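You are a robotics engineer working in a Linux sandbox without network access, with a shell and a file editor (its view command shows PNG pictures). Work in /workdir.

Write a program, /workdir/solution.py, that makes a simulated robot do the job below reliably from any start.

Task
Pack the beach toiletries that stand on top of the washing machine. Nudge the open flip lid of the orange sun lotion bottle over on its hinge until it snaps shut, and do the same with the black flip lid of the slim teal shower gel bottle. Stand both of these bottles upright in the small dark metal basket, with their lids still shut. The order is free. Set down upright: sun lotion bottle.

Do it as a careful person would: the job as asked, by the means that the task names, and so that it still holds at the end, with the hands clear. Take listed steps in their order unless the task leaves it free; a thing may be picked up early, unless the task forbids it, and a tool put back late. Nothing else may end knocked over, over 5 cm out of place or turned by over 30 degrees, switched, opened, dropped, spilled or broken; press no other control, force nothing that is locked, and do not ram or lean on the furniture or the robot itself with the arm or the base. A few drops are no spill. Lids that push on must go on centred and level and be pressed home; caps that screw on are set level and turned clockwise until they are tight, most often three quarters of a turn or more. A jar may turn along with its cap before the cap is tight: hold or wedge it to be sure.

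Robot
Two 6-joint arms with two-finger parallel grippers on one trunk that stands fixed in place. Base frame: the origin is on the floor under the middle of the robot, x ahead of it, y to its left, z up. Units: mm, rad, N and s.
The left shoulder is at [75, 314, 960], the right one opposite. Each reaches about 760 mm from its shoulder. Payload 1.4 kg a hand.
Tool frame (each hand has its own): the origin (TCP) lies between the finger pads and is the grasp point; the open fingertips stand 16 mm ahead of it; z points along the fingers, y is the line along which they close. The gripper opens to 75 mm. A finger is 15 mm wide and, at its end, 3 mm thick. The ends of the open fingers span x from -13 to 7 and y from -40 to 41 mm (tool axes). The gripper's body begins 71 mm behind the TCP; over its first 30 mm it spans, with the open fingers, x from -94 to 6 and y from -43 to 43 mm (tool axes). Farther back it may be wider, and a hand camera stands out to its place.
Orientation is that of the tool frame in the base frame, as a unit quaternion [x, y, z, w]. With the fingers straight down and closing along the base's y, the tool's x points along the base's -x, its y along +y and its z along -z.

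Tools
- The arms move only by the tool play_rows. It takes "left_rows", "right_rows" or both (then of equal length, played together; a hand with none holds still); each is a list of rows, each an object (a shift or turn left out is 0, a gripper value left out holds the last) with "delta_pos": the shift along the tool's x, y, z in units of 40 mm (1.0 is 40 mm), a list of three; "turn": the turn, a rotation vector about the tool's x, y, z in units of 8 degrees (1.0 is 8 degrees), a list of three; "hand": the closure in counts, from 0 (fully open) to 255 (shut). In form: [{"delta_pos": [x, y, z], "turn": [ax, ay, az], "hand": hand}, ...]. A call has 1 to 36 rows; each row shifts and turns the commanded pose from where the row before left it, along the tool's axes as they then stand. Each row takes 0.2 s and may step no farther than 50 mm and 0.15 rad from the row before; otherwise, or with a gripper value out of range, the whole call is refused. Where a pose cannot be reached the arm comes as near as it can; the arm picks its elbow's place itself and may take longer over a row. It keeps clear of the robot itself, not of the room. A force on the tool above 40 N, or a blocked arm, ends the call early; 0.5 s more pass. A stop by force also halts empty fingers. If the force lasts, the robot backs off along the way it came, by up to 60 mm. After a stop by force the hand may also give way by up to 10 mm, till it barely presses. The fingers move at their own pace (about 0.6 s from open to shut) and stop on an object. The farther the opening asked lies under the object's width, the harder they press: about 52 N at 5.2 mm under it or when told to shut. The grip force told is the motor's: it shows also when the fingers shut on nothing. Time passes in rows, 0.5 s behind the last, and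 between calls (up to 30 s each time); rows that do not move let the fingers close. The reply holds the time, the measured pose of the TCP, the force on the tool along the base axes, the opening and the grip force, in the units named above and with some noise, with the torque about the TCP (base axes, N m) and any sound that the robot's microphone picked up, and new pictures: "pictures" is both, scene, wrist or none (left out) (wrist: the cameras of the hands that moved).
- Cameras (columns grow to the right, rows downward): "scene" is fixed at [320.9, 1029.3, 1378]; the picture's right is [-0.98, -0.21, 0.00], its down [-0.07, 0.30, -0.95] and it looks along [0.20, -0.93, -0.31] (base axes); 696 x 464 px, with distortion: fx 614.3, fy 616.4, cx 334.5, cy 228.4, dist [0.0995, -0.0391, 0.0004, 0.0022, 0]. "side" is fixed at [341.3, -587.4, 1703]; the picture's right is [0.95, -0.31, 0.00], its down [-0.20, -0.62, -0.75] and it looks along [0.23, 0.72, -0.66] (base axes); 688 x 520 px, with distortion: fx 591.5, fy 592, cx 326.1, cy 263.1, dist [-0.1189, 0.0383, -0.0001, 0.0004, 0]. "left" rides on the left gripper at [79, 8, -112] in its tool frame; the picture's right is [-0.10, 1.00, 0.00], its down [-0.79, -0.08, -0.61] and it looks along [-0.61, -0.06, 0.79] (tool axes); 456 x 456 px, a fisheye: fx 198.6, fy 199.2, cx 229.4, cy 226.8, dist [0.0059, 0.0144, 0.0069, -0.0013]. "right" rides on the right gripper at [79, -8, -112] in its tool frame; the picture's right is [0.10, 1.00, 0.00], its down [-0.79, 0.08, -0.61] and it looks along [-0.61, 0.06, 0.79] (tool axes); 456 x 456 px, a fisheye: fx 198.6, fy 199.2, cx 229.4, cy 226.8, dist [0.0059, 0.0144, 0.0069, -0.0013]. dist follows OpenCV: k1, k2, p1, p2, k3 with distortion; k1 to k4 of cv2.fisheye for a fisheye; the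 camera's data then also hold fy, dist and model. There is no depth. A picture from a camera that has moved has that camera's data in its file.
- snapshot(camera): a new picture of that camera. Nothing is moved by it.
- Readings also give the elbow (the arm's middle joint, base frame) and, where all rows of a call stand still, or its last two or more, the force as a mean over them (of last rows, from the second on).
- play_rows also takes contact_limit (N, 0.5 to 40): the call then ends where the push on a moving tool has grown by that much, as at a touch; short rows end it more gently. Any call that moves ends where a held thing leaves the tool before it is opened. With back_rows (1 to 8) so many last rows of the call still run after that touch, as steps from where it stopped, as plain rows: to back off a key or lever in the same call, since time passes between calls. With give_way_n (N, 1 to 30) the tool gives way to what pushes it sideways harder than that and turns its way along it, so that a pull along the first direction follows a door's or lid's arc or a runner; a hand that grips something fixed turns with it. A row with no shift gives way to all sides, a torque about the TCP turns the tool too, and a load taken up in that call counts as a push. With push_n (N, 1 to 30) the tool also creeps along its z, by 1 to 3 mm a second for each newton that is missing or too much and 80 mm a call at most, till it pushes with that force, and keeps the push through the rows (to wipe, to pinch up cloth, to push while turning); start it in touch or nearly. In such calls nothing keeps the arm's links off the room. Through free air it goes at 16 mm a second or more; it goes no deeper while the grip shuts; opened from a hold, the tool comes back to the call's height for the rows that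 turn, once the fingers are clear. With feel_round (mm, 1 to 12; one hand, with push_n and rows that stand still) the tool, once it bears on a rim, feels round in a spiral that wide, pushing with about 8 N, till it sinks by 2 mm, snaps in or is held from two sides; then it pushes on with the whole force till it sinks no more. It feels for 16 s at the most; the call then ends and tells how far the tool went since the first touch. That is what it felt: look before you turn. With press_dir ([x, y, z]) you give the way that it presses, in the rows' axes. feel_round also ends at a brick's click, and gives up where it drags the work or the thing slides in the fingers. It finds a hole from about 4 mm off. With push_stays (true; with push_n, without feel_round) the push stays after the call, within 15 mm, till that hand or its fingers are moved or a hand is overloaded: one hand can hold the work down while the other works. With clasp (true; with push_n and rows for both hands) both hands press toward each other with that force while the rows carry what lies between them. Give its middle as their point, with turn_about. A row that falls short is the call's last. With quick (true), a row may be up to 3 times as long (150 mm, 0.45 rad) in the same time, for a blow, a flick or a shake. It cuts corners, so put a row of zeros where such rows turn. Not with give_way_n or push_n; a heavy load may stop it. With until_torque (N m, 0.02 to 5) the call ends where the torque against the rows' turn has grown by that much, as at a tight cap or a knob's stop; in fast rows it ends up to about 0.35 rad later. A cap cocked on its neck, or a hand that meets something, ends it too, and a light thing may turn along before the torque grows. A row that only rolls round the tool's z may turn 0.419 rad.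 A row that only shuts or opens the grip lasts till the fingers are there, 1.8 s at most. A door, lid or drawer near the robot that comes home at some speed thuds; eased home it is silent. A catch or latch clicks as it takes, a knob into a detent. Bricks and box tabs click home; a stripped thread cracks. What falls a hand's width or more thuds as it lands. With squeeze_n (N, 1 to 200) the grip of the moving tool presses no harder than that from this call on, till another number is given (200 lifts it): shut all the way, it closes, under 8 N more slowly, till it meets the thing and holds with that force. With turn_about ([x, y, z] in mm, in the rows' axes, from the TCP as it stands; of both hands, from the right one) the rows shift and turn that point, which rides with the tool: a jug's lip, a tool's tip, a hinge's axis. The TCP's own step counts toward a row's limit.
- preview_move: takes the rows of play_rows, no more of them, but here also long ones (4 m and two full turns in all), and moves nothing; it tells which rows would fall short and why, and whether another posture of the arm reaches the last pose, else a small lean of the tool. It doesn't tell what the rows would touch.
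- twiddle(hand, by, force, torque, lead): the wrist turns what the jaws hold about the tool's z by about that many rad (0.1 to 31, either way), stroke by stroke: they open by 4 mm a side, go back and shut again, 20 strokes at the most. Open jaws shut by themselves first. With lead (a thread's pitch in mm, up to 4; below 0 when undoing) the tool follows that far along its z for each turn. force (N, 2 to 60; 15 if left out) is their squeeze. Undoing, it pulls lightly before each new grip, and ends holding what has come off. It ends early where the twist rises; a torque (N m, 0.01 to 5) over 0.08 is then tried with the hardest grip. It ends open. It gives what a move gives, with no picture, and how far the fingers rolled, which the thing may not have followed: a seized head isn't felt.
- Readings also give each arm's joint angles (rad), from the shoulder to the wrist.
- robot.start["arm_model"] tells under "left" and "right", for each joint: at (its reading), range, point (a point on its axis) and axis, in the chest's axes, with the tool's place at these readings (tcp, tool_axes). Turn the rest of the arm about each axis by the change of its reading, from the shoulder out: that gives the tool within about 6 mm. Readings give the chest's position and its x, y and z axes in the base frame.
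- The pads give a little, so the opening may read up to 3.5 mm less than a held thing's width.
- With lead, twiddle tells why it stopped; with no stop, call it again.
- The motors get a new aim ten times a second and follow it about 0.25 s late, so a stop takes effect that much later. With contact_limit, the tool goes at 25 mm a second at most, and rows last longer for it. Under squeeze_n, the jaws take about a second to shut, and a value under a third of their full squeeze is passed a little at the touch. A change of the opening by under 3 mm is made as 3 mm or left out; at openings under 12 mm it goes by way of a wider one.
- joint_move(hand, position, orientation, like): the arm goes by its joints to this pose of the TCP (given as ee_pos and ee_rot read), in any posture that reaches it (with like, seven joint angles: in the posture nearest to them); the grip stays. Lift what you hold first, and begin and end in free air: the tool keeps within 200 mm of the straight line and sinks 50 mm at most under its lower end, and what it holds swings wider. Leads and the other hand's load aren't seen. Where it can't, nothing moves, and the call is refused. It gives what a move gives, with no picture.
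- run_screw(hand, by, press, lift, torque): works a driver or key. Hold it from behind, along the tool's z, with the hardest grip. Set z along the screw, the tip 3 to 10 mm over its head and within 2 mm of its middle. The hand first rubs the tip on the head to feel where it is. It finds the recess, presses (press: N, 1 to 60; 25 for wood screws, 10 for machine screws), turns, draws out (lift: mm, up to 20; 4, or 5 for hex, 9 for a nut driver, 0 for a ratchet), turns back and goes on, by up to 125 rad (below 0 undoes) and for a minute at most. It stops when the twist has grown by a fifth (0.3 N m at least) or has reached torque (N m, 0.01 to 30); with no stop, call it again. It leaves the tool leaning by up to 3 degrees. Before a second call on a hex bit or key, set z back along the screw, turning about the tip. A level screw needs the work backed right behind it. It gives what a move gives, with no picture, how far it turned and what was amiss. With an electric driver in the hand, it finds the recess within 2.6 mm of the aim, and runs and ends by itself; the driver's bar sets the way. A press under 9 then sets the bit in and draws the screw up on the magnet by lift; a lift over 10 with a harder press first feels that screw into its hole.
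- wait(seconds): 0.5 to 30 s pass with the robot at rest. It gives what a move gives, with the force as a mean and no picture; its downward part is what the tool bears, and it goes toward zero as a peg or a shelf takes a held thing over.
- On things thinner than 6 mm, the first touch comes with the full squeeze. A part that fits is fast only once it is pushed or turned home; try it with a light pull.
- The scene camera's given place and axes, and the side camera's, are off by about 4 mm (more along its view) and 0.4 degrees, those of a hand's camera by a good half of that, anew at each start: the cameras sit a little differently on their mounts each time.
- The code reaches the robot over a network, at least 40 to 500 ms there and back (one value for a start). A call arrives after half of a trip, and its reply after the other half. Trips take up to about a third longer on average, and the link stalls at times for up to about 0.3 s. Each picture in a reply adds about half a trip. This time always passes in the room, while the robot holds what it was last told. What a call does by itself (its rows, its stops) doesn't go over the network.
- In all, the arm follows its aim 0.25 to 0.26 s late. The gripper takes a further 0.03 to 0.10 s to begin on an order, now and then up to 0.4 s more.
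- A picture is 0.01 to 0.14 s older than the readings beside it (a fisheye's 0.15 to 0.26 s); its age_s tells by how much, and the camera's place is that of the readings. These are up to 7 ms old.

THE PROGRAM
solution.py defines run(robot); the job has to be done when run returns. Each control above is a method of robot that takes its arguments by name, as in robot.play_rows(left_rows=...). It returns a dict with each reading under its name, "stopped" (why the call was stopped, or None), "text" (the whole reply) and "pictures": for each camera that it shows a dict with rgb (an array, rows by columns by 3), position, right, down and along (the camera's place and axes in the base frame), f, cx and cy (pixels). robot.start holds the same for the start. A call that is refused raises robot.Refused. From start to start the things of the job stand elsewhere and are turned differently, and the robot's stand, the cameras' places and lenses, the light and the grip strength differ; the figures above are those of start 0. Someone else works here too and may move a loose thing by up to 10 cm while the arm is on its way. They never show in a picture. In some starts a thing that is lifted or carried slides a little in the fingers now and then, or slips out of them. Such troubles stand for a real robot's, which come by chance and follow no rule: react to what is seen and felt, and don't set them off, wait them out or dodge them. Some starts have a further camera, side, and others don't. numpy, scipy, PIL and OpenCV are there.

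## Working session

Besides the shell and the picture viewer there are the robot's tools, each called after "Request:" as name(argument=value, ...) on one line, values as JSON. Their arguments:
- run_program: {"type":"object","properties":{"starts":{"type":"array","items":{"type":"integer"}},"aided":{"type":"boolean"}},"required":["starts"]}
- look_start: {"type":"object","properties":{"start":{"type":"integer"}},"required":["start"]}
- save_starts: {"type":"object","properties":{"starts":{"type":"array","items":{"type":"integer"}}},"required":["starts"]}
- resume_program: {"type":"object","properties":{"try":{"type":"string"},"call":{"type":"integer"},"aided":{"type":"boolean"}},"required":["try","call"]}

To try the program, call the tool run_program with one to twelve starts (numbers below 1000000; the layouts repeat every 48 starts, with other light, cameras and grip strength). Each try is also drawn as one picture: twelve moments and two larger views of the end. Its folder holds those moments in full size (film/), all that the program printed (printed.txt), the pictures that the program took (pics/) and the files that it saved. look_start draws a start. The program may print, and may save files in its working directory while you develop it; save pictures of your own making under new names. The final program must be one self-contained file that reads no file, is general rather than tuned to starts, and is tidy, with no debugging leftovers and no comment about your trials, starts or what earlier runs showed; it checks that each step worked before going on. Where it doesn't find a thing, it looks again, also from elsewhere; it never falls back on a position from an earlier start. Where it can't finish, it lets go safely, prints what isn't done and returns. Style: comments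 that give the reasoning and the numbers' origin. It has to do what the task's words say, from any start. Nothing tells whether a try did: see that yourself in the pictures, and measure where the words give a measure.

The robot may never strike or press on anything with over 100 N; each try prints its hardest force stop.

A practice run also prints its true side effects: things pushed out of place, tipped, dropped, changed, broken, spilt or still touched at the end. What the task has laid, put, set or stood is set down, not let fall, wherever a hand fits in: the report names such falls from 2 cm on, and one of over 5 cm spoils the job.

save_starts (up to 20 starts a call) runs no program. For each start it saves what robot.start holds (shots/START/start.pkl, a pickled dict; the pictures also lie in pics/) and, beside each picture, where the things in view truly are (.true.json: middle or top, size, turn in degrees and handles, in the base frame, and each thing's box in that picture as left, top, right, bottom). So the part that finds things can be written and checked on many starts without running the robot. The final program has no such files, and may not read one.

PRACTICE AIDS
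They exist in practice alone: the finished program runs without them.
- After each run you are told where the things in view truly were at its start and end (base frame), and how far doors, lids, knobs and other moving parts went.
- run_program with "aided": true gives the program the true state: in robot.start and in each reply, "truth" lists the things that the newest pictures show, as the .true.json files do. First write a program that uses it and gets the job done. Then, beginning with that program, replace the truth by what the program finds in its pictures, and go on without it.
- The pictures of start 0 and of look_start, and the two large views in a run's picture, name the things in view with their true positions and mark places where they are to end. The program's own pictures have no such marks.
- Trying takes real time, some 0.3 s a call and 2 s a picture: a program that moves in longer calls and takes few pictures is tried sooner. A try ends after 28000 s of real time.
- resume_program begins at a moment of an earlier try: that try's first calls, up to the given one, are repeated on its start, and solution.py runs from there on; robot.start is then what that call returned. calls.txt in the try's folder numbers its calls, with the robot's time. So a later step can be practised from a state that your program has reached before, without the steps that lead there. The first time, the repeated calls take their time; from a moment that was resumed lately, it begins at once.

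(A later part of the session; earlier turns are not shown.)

```bash
cd /workdir; cat src/c_things.py
```

```text
# ------------------------------------------------------------------ the things

AREA = np.stack(np.meshgrid(np.arange(380.0, 960, 5), np.arange(-520.0, 560, 5), indexing="ij"), -1)
TURNS = [np.eye(4), pose(spin(180), [0, 0, 0])]   # an outline alone does not tell these apart


def on_worktop(xy, height=0.0):
    return np.concatenate([xy, np.full(xy.shape[:-1] + (1,), WORKTOP + height)], -1)


def strong(fall, least):
    """Edges that are at least a third as strong as the outline's good ones."""
    return fall > max(least, np.percentile(fall, 75) / 3)


class Bottle:
    """A coloured body with a cap. Own axes: origin under its foot, x along its width."""

    def __init__(self, name, sections, cap, colour, contrast):
        """sections and cap: (half width, half depth, height), measured off pictures.

        colour: hue, its tolerance and the least saturation. contrast: RGB weights, 0 on any grey.
        """
        self.name, self.colour, self.contrast = name, colour, np.float32(contrast)
        self.sections = np.array([*sections, cap], float)
        self.low, self.shoulder, self.height = sections[0][2], sections[-1][2], cap[2]
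        self.body = np.vstack([oval(*section) for section in sections])
        self.cap = np.vstack([oval(cap[0], cap[1], z) for z in (self.shoulder, self.height)])
        self.skin = np.vstack([self.ring(z, 12) for z in np.linspace(0, self.height, 12)])
        self.T = None

    def ring(self, z, n):
        a, b, heights = self.sections.T
        return oval(np.interp(z, heights, a), np.interp(z, heights, b), z, n=n)

    def outline(self, view, T):
        """The border of the coloured body: against the room, and against the cap."""
        body, cap = place(T, self.body), place(T, self.cap)
        (a, a_normals), (b, b_normals) = view.outline(body), view.outline(cap)
        bare, seam = view.depth_in(a, cap) < -0.7, view.depth_in(b, body) > 1
        return np.vstack([a[bare], b[seam]]), np.vstack([a_normals[bare], -b_normals[seam]])

    def edges(self, view, T, reach):
        points, normals = self.outline(view, T)
        offset, fall = seek_edges(view, view.colour @ self.contrast, points, normals, reach)
        return points, normals, offset, strong(fall, 8)

    def likeness(self, view, feet):
        """For each place, up to 1: the colour is there where the body would be, and not around it."""
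        tint, across = view.tint(*self.colour), unit(np.cross(feet - view.pos, UP))

        def mean(spots):
            return np.mean([sample(tint, view.project(feet + UP * z + across * y)) for y, z in spots], 0)

        heights, beside = np.linspace(self.low + 6, self.shoulder - 10, 7), self.sections[:, 0].max() + 12
        inside = [(y, z) for y in (-10, 10) for z in heights]
        around = [(y, z) for y in (-beside, beside) for z in heights[[1, 5]]]
        return np.clip(mean(inside) - mean(around + [(0, self.low - 30), (0, self.shoulder + 30)]), 0, 1)

    def guess(self, views):
        """The likeliest place on the worktop, and how many views' worth of colour speak for it."""
        feet = on_worktop(AREA)
        score = sum(self.likeness(view, feet) for view in views)
        return feet[np.unravel_index(score.argmax(), score.shape)], score.max()


class Toiletry(Bottle):
    """A bottle with a flip lid, which is hinged on the +y side of the cap's top rim."""

    HINGE, LID = 13.0, 8.0   # the hinge's distance from the axis, and the lid's thickness

    def __init__(self, *shape, band=None):
        """band: the heights between which a black label runs round the body."""
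        super().__init__(*shape)
        self.band = band
        rings = np.array([self.ring(z, 16) for z in np.linspace(3, self.shoulder - 3, 28)])
        areas = np.cross((np.roll(rings, -1, 1) - np.roll(rings, 1, 1)) / 2, np.gradient(rings, axis=0))
        coloured = (rings[..., 2] < band[0]) | (rings[..., 2] > band[1]) if band else rings[..., 2] > 0
        self.patches, self.areas = rings[coloured], areas[coloured]
        a, b, _ = self.sections[-1]
        self.shut_lid = np.vstack([oval(a - inset, b - inset, self.height + z)
                                   for inset, z in ((0, 0.5), (0, self.LID - 2), (2, self.LID))])
        self.hinge = np.array([0, self.HINGE, self.height])
        self.skin = np.vstack([self.skin, self.shut_lid[-48::6]])
        self.hull = np.vstack([oval(34, 18.5, z, n=12) for z in (0, self.height + self.LID)])
        self.shut = self.packed = self.fetched = False
        self.presses = 0

    def outline(self, view, T):
        """With the band's upper edge, which tells the height of a bottle whose sides are straight."""
        points, normals = super().outline(view, T)
        if self.band is None:
            return points, normals
        ring = self.ring(self.band[1], 48)
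        edge, along = place(T, ring), (np.roll(ring, -1, 0) - ring) @ T[:3, :3].T
        facing = np.sum(unit(np.cross(along, T[:3, 2])) * unit(view.pos - edge), 1) > 0.4
        downward = unit(view.project(edge + 0.1 * along) - view.project(edge)) @ [[0, 1], [-1, 0]]
        return np.vstack([points, edge[facing]]), np.vstack([normals, downward[facing]])

    def cover(self, view, poses):
        """For each pose, the solid angle over which the body lies on its colour, less that on other colours;
        and the solid angle of all that the picture would show of it.

        Print and highlights are filled in. What is very dark may be the body in shadow, and counts neither way.
        """
        size = 1 + 2 * int(4 * view.f[0] / np.linalg.norm(poses[0, :3, 3] - view.pos) + 0.5)
        tint = cv2.morphologyEx(view.tint(*self.colour), cv2.MORPH_CLOSE, np.ones((size, size), np.uint8))
        evidence = tint - view.free * (1 - tint) * np.clip(view.hsv[..., 2] / 0.1 - 1, 0, 1)
        turns = np.swapaxes(poses[:, :3, :3], 1, 2)
        points = self.patches @ turns + poses[:, None, :3, 3]
        rays, uv = view.pos - points, view.project(points)
        seen = np.maximum(np.sum(self.areas @ turns * rays, -1), 0) / np.linalg.norm(rays, axis=-1) ** 3
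        return np.sum(seen * sample(evidence, uv), 1), np.sum(seen * sample(view.free, uv), 1)

    def match(self, view, T):
        """1 where the body would lie all on its colour, -1 where on none of it."""
        cover, whole = self.cover(view, T[None])
        return cover[0] / max(whole[0], 1e-3)

    def best_fit(self, view, T, guesses, doubt):
        """Edges alone may catch on print or highlights, so the guesses that cover most colour are fitted too."""
        fits = []
        for guess in (T, *guesses[np.argsort(-self.cover(view, guesses)[0])[[0, 2, 5]]]):
            fits.append(fit(self, fit(self, guess, [view], doubt)[0], [view], doubt))
        covers = self.cover(view, np.array([found for found, _, _ in fits]))[0]
        return fits[np.argmax(covers / max(covers.max(), 1e-3) + [shares[0] for _, _, shares in fits])][0]

    def refind(self, view, doubt):
        """Its standing pose within about doubt mm of the known one, and whether it is really there."""
        guesses = shifted(self.T, box(*[np.linspace(-1.5, 1.5, 9) * doubt] * 3))
        T = self.best_fit(view, self.T, guesses, [doubt, doubt, doubt, 0.2, 0.2, 2])
        return T, self.match(view, T) > 0.4

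    def find_slid(self, view, tool, T):
        """Its pose after it has slid down or swung between the fingers, from pose T."""
        swings = rot(np.radians(box([0], range(-18, 19, 6), range(-15, 16, 5))))
        slides = box(range(-8, 49, 8), [0], range(-16, 25, 8)) @ rot([0, np.radians(-20), 0]).T
        guesses = tool @ pose(swings[:, None], slides).reshape(-1, 4, 4) @ np.linalg.inv(tool) @ T
        return self.best_fit(view, T, guesses, [4, 4, 4, 3, 3, 4])

    def askew(self, height, width):
        """By how many degrees it is turned, if it is this wide between two fingers at this height."""
        angles = np.radians(np.arange(91))
        return np.interp(width, 2 * (self.ring(height, 96)[:, :2] @ [np.sin(angles), np.cos(angles)]).max(0), range(91))

    def lid(self, angle):
        return (self.shut_lid - self.hinge) @ rot([-np.radians(angle), 0, 0]).T + self.hinge

    def find(self, views):
        """Like fit, from the likeliest place. The open lid shows the hinge's side; a folded one's is remembered."""
        foot, _ = self.guess(views)
        T, own, shares = max((fit(self, pose(spin(yaw), foot), views, [15, 15, 3, 0.3, 0.3, 40])
                              for yaw in (0, 45, 90, 135)), key=lambda result: result[2].sum())
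        known = self.T[:3, 0] if self.presses and self.T is not None else np.zeros(3)
        turn = max(TURNS, key=lambda turn: self.openness(views, own @ turn) + 0.12 * known @ (T @ turn)[:3, 0])
        return T @ turn, own @ turn, shares

    def openness(self, views, poses):
        """How well the views show the lid standing up, at the 80 degrees at which its hinge holds it."""
        return np.mean([self.lid_match(view, T, 80) for view, T in zip(views, poses)])

    def lid_match(self, view, T, angle):
        """The share of the lid's outline, at this angle, along which the picture has an edge."""
        points, normals = view.outline(place(T, self.lid(angle)))
        offset, fall = seek_edges(view, view.colour, points, normals, 2)
        hidden = np.maximum(view.depth_in(points, place(T, self.cap)), view.depth_in(points, place(T, self.body)))
        use = view.shows(points) & (hidden < -1)
        return np.sum(use * np.clip(fall / 25, 0, 1) * np.exp(-offset ** 2)) / max(use.sum(), 0.3 * len(use))


def toiletries():
    lotion = Toiletry("sun lotion bottle",
                      [(23, 10.5, 0), (26.7, 14.6, 4), (29.2, 16.1, 15), (31.7, 17.2, 35), (32.8, 17.8, 55),
                       (32.3, 17.6, 75), (30.8, 16.9, 95), (27.2, 14.9, 115), (23.7, 12.9, 135.4)],
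                      (23.6, 13, 151.6), (21, 19, 0.55), (1, 0, -1))
    gel = Toiletry("shower gel bottle",
                   [(28.8, 15.6, 0), (31.5, 17.2, 4), (32.7, 17.7, 12), (32.7, 17.7, 133), (30.4, 16.6, 143.5),
                    (26.3, 14.6, 150.5), (19.8, 13.4, 154.5), (16.2, 12.6, 155.9)],
                   (16.2, 12.6, 171.8), (178, 22, 0.35), (-1, 0.7, 0.3), band=(31.5, 48.8))
    return [lotion, gel]


def detergents():
    """The two tall bottles at the back, which are only kept clear of. Their colour begins above the label."""
    shape = [(39, 39, 128), (39, 39, 143), (17, 17, 183)], (19, 19, 203)
    return [Bottle("blue bottle", *shape, (210, 18, 0.35), (-1, 0, 1)),
            Bottle("pink bottle", *shape, (335, 26, 0.1), (0.6, -1, 0.4))]


class Basket:
    """The tray. Own axes: origin under its middle, y along its length, handle on the -y side."""

    name = "basket"
    HALF = np.array([80.0, 100.0])
    WALL, FLOOR, RIM = 3.0, 4.0, 35.0
    HANDLE_Y, HANDLE_TOP = -25.0, 103.0

    def __init__(self):
        t = np.linspace(0, np.pi / 2, 5)
        arc = np.stack([np.cos(t), np.sin(t)], -1)
        # The outline that pictures show: the corners and the upper and lower edges are rounded.
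        self.tray = np.array([[sx * x, sy * y, z] for inset, z in ((1, 2), (0.5, self.RIM - 2))
                              for x, y in self.HALF - inset - 7 + 7 * arc for sx in (-1, 1) for sy in (-1, 1)])
        # The wire's middle line: a leg, a bend of 40 mm radius and a straight top, mirrored.
        half = np.vstack([[[79, 42], [79, 51]], [39, 60] + 40 * arc, [[28, 100], [17, 100], [6, 100]]])
        arch = np.vstack([half, half[::-1] * [-1, 1]])
        self.handle = np.insert(arch, 1, self.HANDLE_Y, axis=1)
        rim = box((-1, 1), (-1, 1), [1])[[0, 1, 3, 2, 0]] * [*(self.HALF - self.WALL), self.RIM]
        self.skin = np.vstack([self.handle, *(np.linspace(a, b, 16) for a, b in zip(rim, rim[1:]))])
        self.T = None

    def edges(self, view, T, reach):
        points, normals = view.outline(place(T, self.tray))
        offset, fall = seek_edges(view, -view.grey, points, normals, reach)
        return points, normals, offset, strong(fall, 15)

    def refind(self, view, doubt):
        """Its pose within about doubt mm of the known one, and whether it is really there."""
        T, _, shares = fit(self, self.T, [view], [doubt, doubt, doubt, 0.3, 0.3, 3])
        return T, shares[0] > 0.3

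    def holds(self, point):
        return bool((np.abs(place(np.linalg.inv(self.T), point)[:2]) < self.HALF).all())

    def pieces_before(self, view, point):
        """Boxes round the wire and the walls, give or take 6 mm, that are nearer to a camera than a point is."""
        return [place(self.T, spot + box((-9, 9), (-9, 9), (-9 if spot[2] > self.RIM else -self.RIM, 9)))
                for spot in self.skin
                if np.linalg.norm((place(self.T, spot) - view.pos)[:2]) < np.linalg.norm((point - view.pos)[:2])]

    def guesses(self, views):
        """Poses at which a dark rectangle with a light surround lies on the worktop, best first."""
        dark, seen = 0, 1e-3
        for view in views:
            uv = view.project(on_worktop(AREA, self.RIM / 2))
            grey, free = sample(view.grey, uv), sample(view.free, uv) > 0.9
            if free.any():
                dark = dark + free * np.clip(1.5 - 2.2 * grey / np.percentile(grey[free], 80), 0, 1)
                seen = seen + free
        grid = np.stack(np.mgrid[-36:37, -36:37], -1) * 5.0
        found = []
        for yaw in range(0, 180, 10):
            beyond = (np.abs(grid @ spin(yaw)[:2, :2]) - self.HALF).max(-1)
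            inside, around = beyond < 0, (beyond > 10) & (beyond < 45)
            score = cv2.filter2D(np.float32(dark / seen), -1, inside / inside.sum() - around / around.sum())
            best = np.unravel_index(score.argmax(), score.shape)
            found.append((score[best], pose(spin(yaw), on_worktop(AREA[best]))))
        return [T for _, T in sorted(found, key=lambda item: -item[0])]

    def find(self, views):
        """Like fit, from the best guesses. The hand cameras show on which side the handle is."""
        guesses = self.guesses(views)
        guesses = guesses[:3] + [guesses[0] @ pose(spin(90), [0, 0, 0])]
        T, own, shares = max((fit(self, G, views, [15, 15, 3, 0.3, 0.3, 20]) for G in guesses),
                             key=lambda result: result[2].sum())
        turn = max(TURNS, key=lambda turn: sum(self.handle_match(view, P @ turn)
                                               for view, P in zip(views, own) if view.fisheye))
        return T @ turn, own @ turn, shares

    def handle_match(self, view, T):
        """How clearly a thin line, darker or lighter than both its sides, runs along the handle."""
        points = place(T, self.handle)
        uv = view.project(points)
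        normals = unit(np.gradient(uv, axis=0)) @ [[0, -1], [1, 0]]
        gap = 1.5 + 4 * view.f[0] / np.linalg.norm(points - view.pos, axis=1)
        light = np.log(view.grey + 20)
        best = 0
        for shift in (-1.5, -0.75, 0, 0.75, 1.5):
            a, b, c = (sample(light, uv + normals * (shift + k * gap)[:, None]) for k in (-1, 0, 1))
            best = np.maximum(best, np.maximum(np.minimum(a, c) - b, b - np.maximum(a, c)))
        return np.mean(np.clip(best / 0.2, 0, 1) * view.shows(points))
```

```bash
cd /workdir; cat src/d_arm.py
```

```text
# ------------------------------------------------------------------ the arms

class Arm:
    """One arm. Goals are true tool axes with TCP positions as the motors read them.

    The readings are some degrees and millimetres off. Each look measures the turn (`twist`), and
    things are measured from this hand's camera, so that the shift drops out.
    """

    JOINTS = [0, 1, 3, 4, 5, 6]   # the third of the seven readings is a fixed dummy
    STIFFNESS = np.array([80e3, 80e3, 80e3, 10e3, 10e3, 10e3])   # N mm per rad that a joint trails its aim
    STRAIGHT = 0.38               # the least bend of the elbow that the robot accepts, with a little to spare

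    def __init__(self, robot, name):
        self.robot, self.name, self.side = robot, name, 1 if name == "left" else -1
        model, chest = robot.start["arm_model"][name], np.array(robot.start["chest position"])
        self.zero, self.limits, self.axes, self.pivots = (
            np.array(model[key], float)[self.JOINTS] for key in ("at", "range", "axis", "point"))
        self.axes, self.pivots = unit(self.axes), self.pivots + chest
        self.limits[2, 0] = self.STRAIGHT
        u, _, vt = np.linalg.svd(np.array(model["tool_axes"]).T)
        self.zero_tool = pose(u @ vt, model["tcp"] + chest)
        self.twist, self.heard = np.eye(3), ""
        self.note(robot.start)
        self.command = self.read.copy()

    def note(self, reply):
        def get(key):
            return np.array(reply[f"{self.name}_{key}"], float)

        self.read = pose(Rotation.from_quat(get("ee_rot")).as_matrix(), get("ee_pos"))
        self.joints, self.opening = get("joint angles")[self.JOINTS], float(get("gripper_width"))
        self.heard += str(reply.get("heard", ""))

    @property
    def tool(self):
        return pose(self.read[:3, :3] @ self.twist, self.read[:3, 3])

    def as_read(self, goal):
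        return pose(goal[..., :3, :3] @ self.twist.T, goal[..., :3, 3])

    def radial(self, point):
        """The heading from the shoulder to a point."""
        return heading(point - self.pivots[0])

    def forward(self, joints):
        """Tool poses and Jacobians for rows of joint angles; a radian counts like 200 mm."""
        R, p, axes, pivots = np.tile(np.eye(3), (len(joints), 1, 1)), 0, [], []
        for axis, pivot, turn in zip(self.axes, self.pivots, (joints - self.zero).T):
            axes.append(R @ axis)
            pivots.append(R @ pivot + p)
            R = R @ rot(turn[:, None] * axis)
            p = pivots[-1] - R @ pivot
        T, axes = pose(R, p) @ self.zero_tool, np.array(axes)
        return T, np.dstack([np.cross(axes, T[:, :3, 3] - pivots), 200 * axes]).transpose(1, 2, 0)

    @staticmethod
    def miss(wanted, T):
        return np.hstack([wanted[:, :3, 3] - T[:, :3, 3],
                          200 * rotvec(wanted[:, :3, :3] @ np.swapaxes(T[:, :3, :3], 1, 2))])

    def solve(self, commands):
        """Joint angles (elbow up) for a stack of poses, and whether each is reached."""
        joints = np.tile([0, 0.6, 1.4, -0.5, np.pi / 2, 0], (len(commands), 1))
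        for _ in range(20):
            T, J = self.forward(joints)
            miss, Jt = self.miss(commands, T), np.swapaxes(J, 1, 2)
            step = np.linalg.solve(Jt @ J + 9 * np.eye(6), Jt @ miss[..., None])[..., 0]
            step /= np.maximum(1, np.abs(step).max(1, keepdims=True) / 0.5)
            joints = np.clip(joints + step, self.limits[:, 0] + 0.02, self.limits[:, 1] - 0.02)
        return joints, np.linalg.norm(miss, axis=1) < 0.5

    def ease(self, goals):
        """For each goal up to 1: the room left for corrections, in reach and at the joints' stops."""
        joints, reached = self.solve(self.as_read(goals))
        room = np.minimum(joints - self.limits[:, 0], self.limits[:, 1] - joints)
        return np.where(reached, np.minimum((room / [0.2, 0.2, 0.45, 0.2, 0.2, 0.2]).min(1), 1), -1)

    def levers(self, joints, point):
        """The torque in each joint for a newton straight down at a point of the tool."""
        T, J = self.forward(joints)
        arm = T[:, :3, :3] @ point
        return -(J[:, 2] + (J[:, 3] * arm[:, 1:2] - J[:, 4] * arm[:, :1]) / 200)

    def play(self, rows, **options):
        reply = self.robot.play_rows(**{f"{self.name}_rows": rows}, **options)
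        self.note(reply)
        if reply["stopped"]:
            self.command = self.read.copy()
            raise Setback(f"the {self.name} arm was {reply['stopped'].split(';')[0]}")

    def follow(self, commands, **options):
        """One row for each commanded pose.

        Rows are relative, and the robot shortens those that are out of reach; the commanded pose
        would then be unknown, so they are brought within reach here.
        """
        joints, reached = self.solve(commands)
        nearest = np.where(reached[:, None, None], commands, self.forward(joints)[0])
        if max(map(distance, commands, nearest)) > 30:
            raise Setback(f"the {self.name} arm cannot reach that far")
        for first in range(0, len(nearest), 36):
            batch = nearest[first:first + 36]
            steps = np.linalg.inv([self.command, *batch[:-1]]) @ batch
            try:
                self.play([{"delta_pos": (step[:3, 3] / 40).tolist(),
                            "turn": (np.degrees(rotvec(step[:3, :3])) / 8).tolist()} for step in steps], **options)
            except self.robot.Refused as refusal:
                raise Setback(f"the {self.name} arm refused a move: {refusal}")
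            self.command = batch[-1]

    def drive(self, commands, pace):
        """Takes the commanded pose through these, pace mm a row."""
        self.follow(line([self.command, *commands], pace))

    def move(self, *goals, pace=25):
        self.drive([self.as_read(goal) for goal in goals], pace)

    def nudge(self, *goals, gain=1.0, pace=6):
        """Like move, but keeps the command as far ahead of the tool as it is now, against friction and sag."""
        lead = np.linalg.inv(self.read) @ self.command
        self.drive([between(self.read, self.as_read(goal), gain) @ lead for goal in goals], pace)

    def settle(self, goal, within=1.5):
        for _ in range(6):
            if distance(goal, self.tool) < 3 * within and np.linalg.norm((goal - self.tool)[:3, 3]) < within:
                break
            self.nudge(goal, gain=0.75)

    def grip(self, opening, **options):
        self.play([{"hand": int(round(255 * (1 - opening / 75)))}], **options)

    def look(self):
        """A picture from this hand's camera with its true pose. The pause outlasts the picture's age."""
        self.note(self.robot.wait(seconds=0.5))
        view = View(self.robot.snapshot(camera=self.name)["pictures"][self.name])
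        mount = np.linalg.inv(self.read) @ pose(view.R, view.pos)
        view = view.without(place(self.read, part) for part in hand_parts(self.opening)[:4])
        view.R = true_axes(view, [view.R, self.tool[:3, :3] @ mount[:3, :3]])
        self.twist = self.read[:3, :3].T @ view.R @ mount[:3, :3].T
        view.pos = place(self.tool, mount[:3, 3])
        return view
```

```bash
cd /workdir; cat src/e_task.py
```

```text
# ------------------------------------------------------------------ the job

# Where the hands look from: x, y (to the hand's own side), z, yaw (inward) and pitch.
LOOKOUTS = [(400, 260, 1135, 20, 35), (400, 170, 1160, 5, 38), (400, 380, 1140, 35, 35)]
ROOMY = 20.0   # mm of clearance that count as plenty: about twice the error of a survey
CARRY = 52.0   # a carried bottle's foot clears the basket's rim by 17 mm, and stays under 50 mm over its floor
GRIP = 123.0   # just under both bottles' shoulders; the fingers then pass over the basket's handle


def back(goals, by):
    """Tool poses drawn back along their fingers."""
    return shifted(goals, -by * goals[..., :3, 2])


def worth(margin):
    """What a margin adds to a plan's merit: the last bit of room matters little, the first much."""
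    return -2 * (1 - margin) ** 2


def upright(T):
    return pose(spin(heading(T[:3, 0])), T[:3, 3])


class Job:
    def __init__(self, robot):
        self.robot = robot
        self.arms = [Arm(robot, "left"), Arm(robot, "right")]
        self.bottles, self.basket, self.neighbours = toiletries(), Basket(), detergents()
        self.tried = []       # the steps begun so far

    # -------------------------------------------------------------- looking

    def go_to_lookout(self, x, y, z, yaw, pitch):
        for arm in self.arms:
            self.travel(arm, pose(aim(-yaw * arm.side, pitch), [x, y * arm.side, z]))
            # Empty and so near the body, a hand rests within 8 mm of its command; more means a row was cut short.
            if np.linalg.norm((arm.command - arm.read)[:3, 3]) > 8:
                arm.command = arm.read.copy()

    def fixed_views(self):
        return [View(self.robot.snapshot(camera=name)["pictures"][name])
                for name in ("scene", "side") if name in self.robot.start["pictures"]]

    def survey(self):
        """Finds everything from both hands and the fixed cameras, from other places if need be."""
        missing = [self.basket, *self.bottles]
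        for lookout in LOOKOUTS:
            self.go_to_lookout(*lookout)
            views = [arm.look() for arm in self.arms] + self.fixed_views()
            for bottle in self.neighbours:
                foot, score = bottle.guess(views)
                if score > 0.6:
                    bottle.T = fit(bottle, pose(np.eye(3), foot), views, [25, 25, 3, 0.3, 0.3, 0.3])[0]
            missing = [thing for thing in missing if not self.find(thing, views)]
            if not missing:
                break
        self.go_to_lookout(*LOOKOUTS[0])
        if self.basket in missing:
            raise Setback("the basket is not in sight")
        for bottle in self.bottles:
            if bottle in missing:
                bottle.T = None
            bottle.packed = bottle.T is not None and self.basket.holds(bottle.T[:3, 3])

    def find(self, thing, views):
        T, own, shares = thing.find(views)
        self.log("basket" if thing is self.basket else "survey", thing, T, shares, views, own)
        if np.sort(shares)[-2:].mean() < 0.38 or shares[:2].max() < 0.25:
            return False
        thing.T = upright(T)
        # An open lid matches along over half of its outline, the background of a shut one along a quarter.
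        if thing in self.bottles and thing.openness(views, own) > 0.45:
            thing.shut = False
        return True

    def observe(self, arm, thing, doubt):
        """Measures a standing thing anew from the hand that is to work there."""
        view = arm.look()
        T, there = thing.refind(view, doubt)
        self.log("observe" if thing is not self.basket else "basket", thing, T, [there if thing is self.basket else thing.match(view, T)], [view], [T])
        if not there or np.linalg.norm((T - thing.T)[:2, 3]) > 14 + doubt:
            raise Setback(f"the {thing.name} is not where it was")
        self.relocate(thing, T)

    def relocate(self, thing, T):
        """Takes a thing's new pose; what stands in the basket goes along with it."""
        for bottle in self.bottles:
            if thing is self.basket and bottle.packed:
                bottle.T = upright(T) @ np.linalg.inv(thing.T) @ bottle.T
        thing.T = upright(T)

    # -------------------------------------------------------------- planning

    def obstacles(self, but=None):
        """Points on all that is known. A clear jug, which has no colour to go by, stands right of the pink bottle."""
        things = [t for t in (self.basket, *self.bottles, *self.neighbours) if t is not but and t.T is not None]
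        points = [np.zeros((1, 3))] + [place(thing.T, thing.skin) for thing in things]
        if self.neighbours[1].T is not None:
            points.append(self.neighbours[1].T[:3, 3] + box([5], range(-260, -109, 25), range(30, 151, 30)))
        return np.vstack(points)

    def margins(self, arm, goals, parts, but=None):
        """For each row of poses up to 1: the least room to spare, in reach and clearance."""
        flat = goals.reshape(-1, 4, 4)
        margins = np.minimum(arm.ease(flat), gaps(flat, parts, self.obstacles(but)) / ROOMY)
        return margins.reshape(goals.shape[:-2]).min(-1)

    def headings(self, arm, point, step):
        """Up to 60 degrees off straight; right of the basket never from the right, where the laundry stands."""
        beside_laundry = point[1] < self.basket.T[1, 3] - 80
        return arm.radial(point) + np.arange(-60, 11 if beside_laundry else 61, step)

    @staticmethod
    def route(arm, start, goal, parts, points, detours, front=0):
        """The way to a goal, straight or by one more pose, that keeps best clear; and its least clearance."""
        def rate(routes):
            ways = [line([start, *route], 18) for route in routes]
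            every, ends = np.vstack(ways), np.cumsum([len(way) for way in ways])[:-1]
            room = np.where(arm.ease(every) < 0.1, -100, gaps(every, parts, points))
            return [((np.maximum(0, 1.3 * ROOMY - part) ** 2).sum() + 3 * len(part), part.min(), route)
                    for part, route in zip(np.split(room, ends), routes)]

        rated = rate([[goal]])
        if rated[0][1] < 1.3 * ROOMY:
            vias = [shifted(via, by) for via in between(start, goal, [0, 0.5, 1]) for by in detours]
            vias += [pose(turned[:3, :3], [a[0, 3], b[1, 3], goal[2, 3]])
                     for a, b in ((start, goal), (goal, start)) for turned in (start, goal)]
            rated += rate([[via, goal] for via in vias if via[0, 3] >= front])
        return min(rated, key=lambda item: item[0])[1:]

    def travel(self, arm, goal):
        if distance(arm.tool, goal) > 30:
            detours = box((0, -50, -110), (0, -70, 70), (0, 70, 130))
            room, route = self.route(arm, arm.tool, goal, hand_parts(arm.opening), self.obstacles(), detours)
            self.log("travel", room, len(route))
            arm.move(*route)

    # -------------------------------------------------------------- shutting a lid

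    @staticmethod
    def over_lid(bottle, yaw, pad, y, z, slope):
        """The tool's pose with the pad at (0, y, z) from the cap's top, sloping up toward the lid's lip."""
        R = rot(-bottle.T[:3, 0] * np.radians(slope)) @ aim(yaw, 3)
        return pose(R, place(bottle.T, [0, y, bottle.height + z]) - R @ pad)

    @staticmethod
    def standoff(arm, bottle, yaw):
        """Well short of the bottle, with all of it in view. A pitched hand turns less far aside."""
        yaw = 0.6 * yaw + 0.4 * arm.radial(bottle.T[:3, 3])
        return pose(aim(yaw, 20), bottle.T[:3, 3] + spin(yaw) @ [-110, 0, bottle.height + 50])

    def plan_press(self, arm, bottle):
        """Margin, lever, heading and spot under the fingers that give the weak wrist a short lever."""
        options = []
        for pad, cost in ((np.array([7.0, 0, -28]), 0), (np.array([7.0, 0, -14]), 0.25)):
            yaws = self.headings(arm, bottle.T[:3, 3], 5)
            goals = np.array([[self.standoff(arm, bottle, yaw)]
                              + [self.over_lid(bottle, yaw, pad, *spot)
                                 for spot in ((18, 55, 6), (18, 35, 6), (-12, 8, -3))] for yaw in yaws])
            margins = self.margins(arm, goals, hand_parts(0), bottle)
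            levers = np.abs(arm.levers(arm.solve(arm.as_read(goals[:, -1]))[0], pad)[:, 3:]).max(1)
            options += [(2 * worth(margin) - lever / 200 - cost, margin, lever, yaw, pad)
                        for margin, lever, yaw in zip(margins, levers, yaws)]
        return max(options, key=lambda option: option[0])[1:]

    def shut_lid(self, arm, bottle):
        """Folds the lid down with the flat underside of the shut fingers, then presses it home."""
        margin, lever, yaw, pad = self.plan_press(arm, bottle)
        self.log("press plan", margin, lever, yaw - arm.radial(bottle.T[:3, 3]), pad[2])
        if not bottle.packed and not bottle.fetched and (margin < 0.4 or (bottle.presses and lever > 135)):
            Transfer(self, arm, bottle, self.nearer).run()
            bottle.fetched = True
            return
        if margin < 0.15:
            raise Setback(f"there is no room to press the lid of the {bottle.name}")
        arm.grip(0)
        self.travel(arm, self.standoff(arm, bottle, yaw))
        self.observe(arm, bottle, 12)
        hover = self.over_lid(bottle, yaw, pad, 18, 55, 6)
        arm.move(hover, pace=15)
        arm.settle(hover, 3)
        self.observe(arm, bottle, 8)
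        arm.settle(self.over_lid(bottle, yaw, pad, 18, 40, 6))
        arm.heard = ""
        bottle.presses += 1
        try:
            # Down and toward the lip at 45 degrees, which turns the lid without pushing the bottle over.
            for share in np.linspace(0, 1, 8)[1:]:
                arm.nudge(self.over_lid(bottle, yaw, pad, 18 - 30 * share, 40 - 29 * share, 6 - 9 * share))
            self.press(arm, pad)
        finally:
            bottle.shut = "click" in arm.heard
            # Up, and then also back, since an arm that is nearly straight cannot rise far.
            arm.nudge(shifted(arm.tool, 12 * UP), shifted(back(arm.tool, 25), 45 * UP), pace=9)
            arm.move(self.standoff(arm, bottle, yaw), pace=12)
        if not bottle.shut:
            raise Setback(f"the lid of the {bottle.name} did not click")

    def press(self, arm, pad):
        """Presses straight down, harder and harder, until the lid clicks.

        The joints are springs, so a force is a lead of each joint's aim. A lasting lead of 80 mm counts
        as a blocked arm; so 55 mm at most keep the lid down, and the firmer presses are short ones on top.
        """
        touch, unloaded = arm.read.copy(), arm.command.copy()
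        aims = arm.solve(unloaded[None])[0]
        try:
            for force in (2, 2, 2, 1, 6, 11, 16, 21, 26, 32, 40):
                miss = arm.miss(touch[None], arm.read[None])[0]
                self.log("press", force, miss, aims[0] - arm.joints)
                if "click" in arm.heard or np.linalg.norm(miss[:3]) > 14:   # shut, or slid off
                    break
                miss[2] = 0
                aims = aims + 0.4 * np.linalg.solve(arm.forward(arm.joints[None])[1][0], miss)
                lead = force * arm.levers(arm.joints[None], pad) / arm.STIFFNESS
                if force <= 2 and distance(arm.forward(aims + lead)[0][0], arm.read) < 55:
                    aims = aims + lead
                with contextlib.suppress(Setback):   # the press has been made even where the robot ends it
                    arm.drive(arm.forward(aims)[0], 10)
                    if force > 2:
                        lead *= min(1, (0.52 - np.abs(aims - arm.joints).max()) / np.abs(lead).max())
                        arm.follow(arm.forward(aims + np.c_[[0.5, 1, 1, 1, 1, 0.5, 0, 0]] * lead)[0], quick=True)
        finally:
            arm.drive([unloaded], 12)

    # -------------------------------------------------------------- moving a bottle

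    def in_basket(self, arm, bottle):
        """Spots on the basket's floor and their merits: each bottle keeps to the side it comes from."""
        basket = self.basket
        spots = place(basket.T, box(np.arange(-50, 51, 10), np.arange(-72, 73, 6), [basket.FLOOR]))
        others = [other.T[1, 3] for other in self.bottles if other.packed and other is not bottle]
        aside = arm.side * (spots[:, 1] - (others[0] if others else basket.T[1, 3]))
        return spots, np.minimum(aside, 55) / 90 + np.minimum(aside - 25, 0) / 20

    def nearer(self, arm, bottle):
        """Spots on the worktop and their merits, the nearer the better.

        The worktop is known to be there as far forward as anything stands on it.
        """
        front = min(place(self.basket.T, self.basket.tray)[:, 0].min() + 70, *(b.T[0, 3] for b in self.bottles))
        x, y, z = bottle.T[:3, 3]
        spots = box(np.arange(front, x + 1, 15), y - arm.side * np.arange(0, 61, 15), [z])
        spots = spots[(np.abs(place(np.linalg.inv(self.basket.T), spots)[:, :2]) > self.basket.HALF + 45).any(1)]
        return spots, -np.linalg.norm(spots - arm.pivots[1], axis=1) / 100

    def plan_place(self, arm, bottle, hold, opening, where):
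        """The best margin and standing pose for a bottle that is held at pose `hold`."""
        spots, merits = where(arm, bottle)
        if not len(spots):
            return -1, None
        yaws = self.headings(arm, spots.mean(0), 10)
        turns = np.array([spin(yaw - heading(hold[2, :2])) for yaw in yaws])
        stands = pose(turns[:, None], spots).reshape(-1, 4, 4)
        merits = (merits - np.abs(yaws - arm.radial(spots.mean(0)))[:, None] / 400).ravel()
        room = np.minimum(gaps(stands, [bottle.hull], self.obstacles(bottle)) / (0.8 * ROOMY), 1.5)
        short_list = np.argsort(-merits - worth(np.minimum(room, 1)))[:900]
        stands, merits, room = stands[short_list], merits[short_list], room[short_list]
        goals = stands @ np.linalg.inv(hold)
        ways = np.stack([goals, back(goals, 35), back(goals, 70), shifted(goals, CARRY * UP)], 1)
        margins = np.minimum(self.margins(arm, ways, hand_parts(opening), bottle), room)
        best = np.argmax(worth(margins) + 0.1 * room + merits)
        return margins[best], stands[best]

    @staticmethod
    def grasp_pose(bottle, yaw, pitch):
        """The bottle's axis lies 6 mm behind the TCP, so that the fingertips reach round an oval."""
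        return pose(aim(yaw, pitch), bottle.T[:3, 3] + spin(yaw) @ [6, 0, GRIP])

    def plan_grasp(self, arm, bottle, where):
        """Margin, heading and pitch that take a bottle most nearly by its flat sides, and where it then goes."""
        options = []
        yaws = self.headings(arm, bottle.T[:3, 3], 5)
        askew = np.abs((yaws - heading(bottle.T[:3, 0]) + 90) % 180 - 90)
        for pitch, cost in ((20, 0), (8, 0.1)):
            goals = np.array([self.grasp_pose(bottle, yaw, pitch) for yaw in yaws])
            ways = np.stack([goals, back(goals, 60), back(goals, 120), shifted(goals, CARRY * UP)], 1)
            margins = self.margins(arm, ways, hand_parts(75), bottle)
            best = np.argmax(worth(margins) - askew / 150)
            hold = np.linalg.inv(goals[best]) @ bottle.T
            later, stand = self.plan_place(arm, bottle, hold, 60, where)
            margin = min(margins[best], later)
            options.append((worth(margin) - askew[best] / 150 - cost, margin, yaws[best], pitch, askew[best], stand))
        return max(options, key=lambda option: option[0])[1:]

    def inspect_basket(self, arm):
        """The readings' errors change with posture, so the hand measures the basket from close by."""
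        middle = self.basket.T[:3, 3]
        yaw = arm.radial(middle)
        goals = np.array([pose(aim(yaw, pitch), middle + spin(yaw) @ [-short, 0, height])
                          for short in (130, 160, 190, 220) for height, pitch in ((215, 35), (195, 25))])
        margins = self.margins(arm, goals[:, None], hand_parts(arm.opening))
        self.travel(arm, goals[np.argmax(np.minimum(margins, 0.6))])
        self.observe(arm, self.basket, 14)

    # -------------------------------------------------------------- the whole

    def next_step(self):
        """Lids first, while the bottles stand free; then the side with the narrow compartment is filled first."""
        pairs = [(arm, bottle) for arm, bottle in zip(self.arms, self.bottles) if bottle.T is not None]
        steps = [(self.shut_lid, *pair) for pair in pairs if not pair[1].shut and pair[1].presses < 5]
        steps += [(self.pack, *pair) for pair in pairs[::-1 if self.basket.T[1, 1] > 0 else 1] if not pair[1].packed]
        steps = [step for step in steps if self.tried.count(step) < 9]
        return min(steps, key=lambda step: self.tried.count(step) // 5, default=None)

    def pack(self, arm, bottle):
        Transfer(self, arm, bottle, self.in_basket).run()

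    def work(self):
        for arm in self.arms:
            x, y, _ = arm.read[:3, 3]
            arm.move(pose(arm.tool[:3, :3], [min(x, 330), y / 2 + 150 * arm.side, 980]))
        for _ in range(40):
            try:
                self.survey()
                step = self.next_step()
                if step is None:
                    break
                self.tried.append(step)
                step[0](*step[1:])
            except Setback as setback:
                self.log("setback plan", str(setback))
                print(f"Setback: {setback}.")

    def report(self):
        undone = [f"the lid of the {bottle.name} is not known to be shut" for bottle in self.bottles if not bottle.shut]
        undone += [f"the {bottle.name} does not stand in the basket" for bottle in self.bottles if not bottle.packed]
        print("Not done: " + "; ".join(undone) + "." if undone else "Done: both bottles stand shut in the basket.")
```

```bash
cd /workdir; cat src/f_transfer.py; cat dev/rec.py dev/run1.py
```

```text
class Transfer:
    """A bottle's way to one of the spots that `where` offers: in one hand, while the other one rests and watches."""

    def __init__(self, job, arm, bottle, where):
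        self.job, self.arm, self.bottle, self.where, self.basket = job, arm, bottle, where, job.basket
        self.watcher = job.arms[arm is job.arms[0]]
        self.surveyed = self.basket.T   # the basket as all cameras together have it
        self.watched = fit(self.basket, self.surveyed, [self.watch()], [12, 12, 12, 0.3, 0.3, 2])
        self.hold = None       # the bottle's pose in the tool's axes
        self.checked = None    # its pose, its colour in the picture and the fingers' opening when last measured
        self.trail = []        # the bottle's poses so far

    def watch(self):
        return self.clear_of_hand(self.watcher.look())

    def clear_of_hand(self, view):
        return view.without([place(self.bottle.T, self.bottle.hull),
                             *(place(self.arm.tool, part) for part in hand_parts(self.arm.opening))])

    def basket_moved(self):
        """Whether the basket has been moved; the models then move along.

        Where the watcher no longer sees its outline, it is sought together with the fixed cameras.
        """
        basket, view, (seen, _, share) = self.basket, self.watch(), self.watched
        now, _, shares = fit(basket, seen, [view], [2, 2, 2, 0.3, 0.3, 1])
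        self.job.log("watch", share, shares, distance(seen, now))
        if shares[0] > 0.8 * share[0] and distance(seen, now) < 8:
            return False
        views = [view, *map(self.clear_of_hand, self.job.fixed_views())]
        (T, _, shares), (_, _, unmoved) = basket.find(views), fit(basket, self.surveyed, views, [2, 2, 2, 0.3, 0.3, 1])
        T = min((upright(T) @ turn for turn in TURNS), key=lambda T: distance(T, self.surveyed))
        self.job.log("watch plan", shares, unmoved, distance(T, self.surveyed))
        if shares.mean() < unmoved.mean() + 0.05 or distance(T, self.surveyed) < 12:
            return False
        T[2, 3] = self.surveyed[2, 3]
        self.job.relocate(basket, T @ np.linalg.inv(self.surveyed) @ basket.T)
        self.surveyed, self.watched = T, fit(basket, T, [view], [12, 12, 12, 0.3, 0.3, 2])
        return True

    def measure(self):
        """Finds the bottle in the hand, and returns the view.

        While it sits fast, its colour fills the same pixels as before; a slide of 10 mm changes over a third.
        What the basket hides counts as unchanged.
        """
        arm, bottle, whole = self.arm, self.bottle, self.arm.look()
        if arm.opening < 15:
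            self.hold = None
            raise Setback(f"the {bottle.name} has slipped out of the hand")
        # The fingers turn an oval toward its flat sides; their opening, with 2 mm for the pads' give, tells how far.
        T = arm.tool @ self.hold
        askew = (heading(T[:3, 0]) - heading(arm.tool[:3, 2]) + 90) % 180 - 90
        T = T @ pose(spin(np.copysign(bottle.askew(GRIP, arm.opening + 2), askew) - askew), [0, 0, 0])
        view, colour = whole.without(self.basket.pieces_before(whole, T[:3, 3])), whole.tint(*bottle.colour)
        before = colour if self.checked is None else self.checked[1]
        colour = np.where(view.free > 0, colour, before)
        same = np.minimum(colour, before).sum() / max(np.maximum(colour, before).sum(), 1)
        if same > 0.68:
            bottle.T = fit(bottle, T, [view], [3, 3, 1.5, 3, 3, 3])[0]
        else:
            bottle.T = bottle.find_slid(view, arm.tool, T)
        self.job.log("hold", bottle, bottle.T, [same, bottle.match(view, bottle.T)], [view], None)
        self.hold, self.checked = np.linalg.inv(arm.tool) @ bottle.T, (bottle.T, colour, arm.opening)
        return whole

    def fingers_shifted(self):
        """Both bottles taper above the grip, so a slide shows in the opening, which is steady to 0.1 mm."""
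        return abs(self.arm.opening - self.checked[2]) > 0.5

    def check_due(self, spacing):
        """After so many mm or half a radian, and at once where the fingers have shifted on the bottle."""
        T, now = self.checked[0], self.arm.tool @ self.hold
        return np.linalg.norm((now - T)[:3, 3]) > spacing or distance(now, T) > 150 or self.fingers_shifted()

    def check(self):
        """Measures, and gives up a hold that is no longer round the bottle's body."""
        view = self.measure()
        if np.linalg.inv(self.hold)[2, 3] > GRIP + 18 or lean(self.bottle.T) > 15:
            raise Setback(f"the {self.bottle.name} has slid in the fingers")
        return view

    def track_basket(self, view):
        """A loaded arm sags unread, by up to 15 mm more as it reaches out; against the basket that drops out."""
        view = view.without(place(bottle.T, bottle.hull) for bottle in self.job.bottles if bottle.T is not None)
        self.job.relocate(self.basket, fit(self.basket, self.basket.T, [view], [3, 3, 4, 0.3, 0.3, 1])[0])

    def hand_for(self, T):
        return T @ np.linalg.inv(self.hold)

    def reach_round(self, yaw, pitch):
        """Brings the open fingers round the standing bottle, measuring it anew on the way."""
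        job, arm, bottle = self.job, self.arm, self.bottle
        arm.grip(75, squeeze_n=200)
        standoff = back(job.grasp_pose(bottle, yaw, pitch), 120)
        job.travel(arm, standoff)
        job.observe(arm, bottle, 12)
        try:
            for short in (65, 0):
                goal = back(job.grasp_pose(bottle, yaw, pitch), short)
                arm.nudge(between(arm.tool, goal, 0.5), pace=8)
                arm.nudge(goal, pace=8)
                arm.settle(goal, 2)
                job.observe(arm, bottle, 6)
                arm.settle(back(job.grasp_pose(bottle, yaw, pitch), short), 2)
            if self.basket_moved():
                raise Setback("the basket has been moved")
        except Setback:
            arm.nudge(standoff, pace=8)
            raise

    def inward(self):
        """A place a short step nearer to the basket, and so farther from the worktop's edges, if there is room."""
        stands = shifted(upright(self.bottle.T), box(range(-24, 25, 12), self.arm.side * np.array([0, -10, -20]), [0]))
        ways = self.hand_for(shifted(stands[:, None], np.outer([0, CARRY], UP)))
        margins = np.minimum(gaps(stands, [self.bottle.hull], self.job.obstacles(self.bottle)) / ROOMY,
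                             self.job.margins(self.arm, ways, hand_parts(75), self.bottle))
        return stands[np.argmax(worth(margins) - np.linalg.norm((stands - self.basket.T)[:, :2, 3], axis=1) / 60)]

    def lift(self):
        """Just clear, inward, and up: in short steps, so that a slipping bottle is noticed while it is low."""
        arm = self.arm
        self.check()
        self.job.relocate(self.basket, shifted(self.basket.T, (self.bottle.T - self.basket.T)[2, 3] * UP))
        stood, inward = upright(self.bottle.T), self.inward()
        for stand, height in ((stood, 10), (inward, 12), (inward, CARRY)):
            self.trail.append(shifted(stand, 12 * UP))
            for _ in range(14):
                goal = self.hand_for(shifted(stand, height * UP))
                if np.linalg.norm((goal - arm.tool)[:3, 3]) < 4:
                    break
                arm.nudge(goal, gain=min(0.8, 9 / np.linalg.norm((goal - arm.tool)[:3, 3])))
                if self.check_due(22):
                    self.check()

    def plan_way(self):
        """In the basket's axes: where the bottle is to stand, and its poses on the way to above there."""
        job, arm, bottle, level = self.job, self.arm, self.bottle, self.basket.T[2, 3]
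        bottle.T = arm.tool @ self.hold
        margin, stand = job.plan_place(arm, bottle, self.hold, min(75, arm.opening + 28), self.where)
        job.log("place plan", margin, None if stand is None else stand @ np.linalg.inv(self.hold))
        if margin < 0.15:
            raise Setback(f"there is no room to set the {bottle.name} down")
        start, goal = (shifted(upright(T), (level + CARRY - T[2, 3]) * UP) @ np.linalg.inv(self.hold)
                       for T in (bottle.T, stand))
        parts = hand_parts(arm.opening) + [place(self.hold, bottle.hull)]
        points = job.obstacles(bottle)
        points = points[points[:, 2] > level + self.basket.RIM + 5]
        front = min(start[0, 3], goal[0, 3], self.basket.T[0, 3] - 50)   # never out over the worktop's edge
        for heights in ([0], [0, 75]):   # low if possible, so that a slip cannot end in a long fall
            room, route = job.route(arm, start, goal, parts, points, box((0, -35, 35), (0, -60, 60), heights), front)
            if room > 10:
                break
        job.log("carry plan", room, *[g[:3, 3] for g in route])
        if room < 3:
            raise Setback(f"there is no room to carry the {bottle.name}")
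        into_basket = np.linalg.inv(self.basket.T)
        return into_basket @ stand, list(into_basket @ line([start, *route], 16) @ self.hold)

    def carry(self):
        """Brings the bottle over its place, which it returns, with an eye on the hold and on the basket."""
        arm = self.arm
        stand, way = self.plan_way()
        while way:
            step = way.pop(0)
            goal = self.hand_for(self.basket.T @ step)
            arm.nudge(goal, pace=8)
            if arm.read[2, 3] < goal[2, 3] - 6:
                arm.settle(goal, 4)
            if arm.read[2, 3] < goal[2, 3] - 12:
                raise Setback(f"the {self.bottle.name} cannot be held high enough")
            self.trail.append(goal @ self.hold)
            if not way or self.check_due(32):
                view = self.check()
                if self.basket_moved():
                    stand, way = self.plan_way()
                else:
                    self.track_basket(view)
        arm.settle(self.hand_for(self.basket.T @ step), 2)
        return self.basket.T @ stand

    def lower(self, goal):
        """Goes down over a tool pose, the last part in small steps, until the hand no longer follows."""
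        arm, stalled = self.arm, []
        for _ in range(30):
            z = arm.read[2, 3]
            arm.nudge(pose(goal[:3, :3], [*goal[:2, 3], z - np.clip((z - goal[2, 3]) / 3, 5, 12)]), pace=3)
            stalled = stalled + [arm.command] if z - arm.read[2, 3] < 1.5 else []
            self.job.log("lower", arm.read[2, 3] - goal[2, 3])
            # Above the expected height a standstill may be the joints' friction, which takes more lead to overcome.
            if len(stalled) >= (3 if z < goal[2, 3] + 6 else 6):
                return arm.drive(stalled[:1], 6)

    def set_down(self, stand):
        """Lowers the bottle onto its foot and rights it there; it would topple from 8 degrees on."""
        for _ in range(3):
            self.lower(self.hand_for(stand))
            slid = self.fingers_shifted()   # then it lands early, and the basket may hide by how much
            self.measure()
            if self.bottle.T[2, 3] > stand[2, 3] + 20 and not slid:
                raise Setback(f"the {self.bottle.name} has come down on something")
            if lean(self.bottle.T) < 3:
                break
            stand = upright(self.bottle.T)
            self.arm.settle(self.hand_for(stand))

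    def put_back(self):
        """Retraces the way as far as the first free place, and stands the bottle there."""
        self.measure()
        self.trail = self.trail or [upright(self.bottle.T)]
        self.arm.settle(shifted(self.arm.tool, max(0, (self.trail[-1] - self.bottle.T)[2, 3]) * UP), 4)
        for step in self.trail[::-1]:
            self.arm.nudge(self.hand_for(step), pace=8)
            stand = shifted(step, (self.basket.T - step)[2, 3] * UP)
            if gaps(stand[None], [self.bottle.hull], self.job.obstacles(self.bottle))[0] > 10:
                break
        self.arm.settle(self.hand_for(step), 3)
        self.measure()
        self.set_down(stand)

    def release(self):
        """Opens as far as the things around allow, and draws back along the fingers."""
        job, arm = self.job, self.arm
        way = np.array([back(arm.tool, short) for short in (0, 15, 30, 50, 75)])
        arm.grip(next((opening for opening in (75, 65) if opening > arm.opening + 20
                       and gaps(way, hand_parts(opening)[:2], job.obstacles(self.bottle)).min() > 10),
                      min(75, arm.opening + 28)), squeeze_n=200)
        for goal in way[1:]:
            arm.nudge(goal, pace=8)

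    def run(self):
        job, arm, bottle = self.job, self.arm, self.bottle
        if self.where == job.in_basket:
            job.inspect_basket(arm)
        margin, yaw, pitch, askew, _ = job.plan_grasp(arm, bottle, self.where)
        job.log("grasp plan", margin, yaw - arm.radial(bottle.T[:3, 3]), pitch, askew)
        if margin < 0.2:
            raise Setback(f"there is no room to move the {bottle.name}")
        self.reach_round(yaw, pitch)
        self.hold = np.linalg.inv(arm.tool) @ bottle.T
        try:
            with contextlib.suppress(Setback):   # to the robot, a bottle that turns between the fingers has left them
                arm.grip(0, squeeze_n=30)
            job.log("gripped", arm.opening)
            self.lift()
            self.set_down(self.carry())
        except Setback as setback:
            job.log("trouble plan", str(setback))
            if self.hold is not None:
                self.put_back()
            raise
        finally:
            bottle.T = upright(bottle.T)
            self.release()


# ---- development only
import pickle as _pk, copy as _cp
class Rec:
    def __init__(s, robot):
        s.r=robot; s.start=robot.start; s.Refused=robot.Refused; s.log=[('start',{},robot.start)]; s.truth={}
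        s._t(robot.start)
    def _t(s,r):
        for t in r.get('truth',[]) or []: s.truth[t['name']]=t
    def __getattr__(s,n):
        f=getattr(s.r,n)
        def g(**k):
            r=f(**k); s.log.append((n,k,r)); s._t(r)
            extra={a:b for a,b in r.items() if not a.startswith(('left_','right_','chest')) and a not in('stopped','text','time','truth','pictures','taken','stops so far') and 'joints allow' not in a}
            if extra or r.get('stopped'): print('%d ** '%(len(s.log)-1),extra,r.get('stopped') or '',file=LOGF,flush=True)
            return r
        return g
    def save(s): _pk.dump(s.log,open('log.pkl','wb'))
DBG=[]
def dbg(v,b,T,angle=None,tag=''):
    im=np.ascontiguousarray(v.rgb[:,:,::-1]); k=2
    im=cv2.resize(im,None,fx=k,fy=k,interpolation=cv2.INTER_CUBIC)
    marks=[(b.edges(v,T,2)[0],(0,255,0))]
    if angle is not None: marks.append((v.outline(place(T,b.lid(angle)))[0],(0,0,255)))
    for pts,col in marks:
        for q in v.project(pts)*k+(k-1)/2: cv2.circle(im,(int(round(q[0])),int(round(q[1]))),1,col,-1)
    im=np.ascontiguousarray(im[::-1,::-1]); cv2.putText(im,tag,(5,25),0,0.8,(0,255,255),2)
    cv2.imwrite('dbg%02d.jpg'%len(DBG),im); DBG.append(tag)

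def wrap(a,m=360): return (a+m/2)%m-m/2
LID={'sun lotion bottle':'orange sun lotion bottle flip lid','shower gel bottle':'teal shower gel bottle flip lid'}
LOGF=open('detail.txt','w')
def _log(self,tag,*a):
    R=self.robot; n=len(R.log)-1; r=lambda x,k=1: np.round(x,k).tolist()
    if tag in('basket','survey','observe','hold'):
        b,T,sh,views,own=a[:5]; t=R.truth.get('top basket' if b.name=='basket' else b.name); s=f'{tag} {getattr(b,"name","")[:3]} {r(T[:3,3],0)} sh {r(np.array(sh,float),2)}'
        if t:
            if tag=='basket': s+=f' err {r(T[:2,3]-t["top"][:2],0)} yaw {wrap(heading(T[:3,0])-t["yaw"]):.0f}'
            else: s+=f' err {r(place(T,[0,0,b.height/2])-t["centre"],0)} yaw {wrap(heading(T[:3,0])-t["yaw"]):.0f} lean {lean(T):.1f} true tilt {t["tilt"]} foot {t["foot_top_z"][0]} lid {R.truth.get(LID[b.name],{}).get("now")}'
        if tag=='survey': s+=f' lidm {[[round(float(b.lid_match(v,P@t,80)),2) for v,P in zip(views,own)] for t in TURNS]}'
        if tag in('observe','hold'):
            s+=(f' w{self.arms[b.name[1]=="h"].opening} g{(np.linalg.inv(T)@self.arms[b.name[1]=="h"].tool)[2,3]:.0f}' if tag=='hold' else '')+f' dbg{len(DBG)}'; dbg(views[0],b,T,0 if b.shut else 80,f'{n} {tag} {sh[0]:.2f}')
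    elif tag=='place plan': s=f'{tag} {a[0]:.2f} '+('' if a[1] is None else f'{r(a[1][:3,3],0)} yaw {heading(a[1][:3,2]):.0f}')
    else: s=tag+' '+' '.join(x if isinstance(x,str) else str(r(x,2)) for x in a)
    print(n,s,file=LOGF,flush=True)
    pass
Job.log=_log
def run(robot):
    robot=Rec(robot)
    try: job=Job(robot); job.work(); job.report()
    except Setback as e: print('SETBACK',e)
    finally: robot.save()
```

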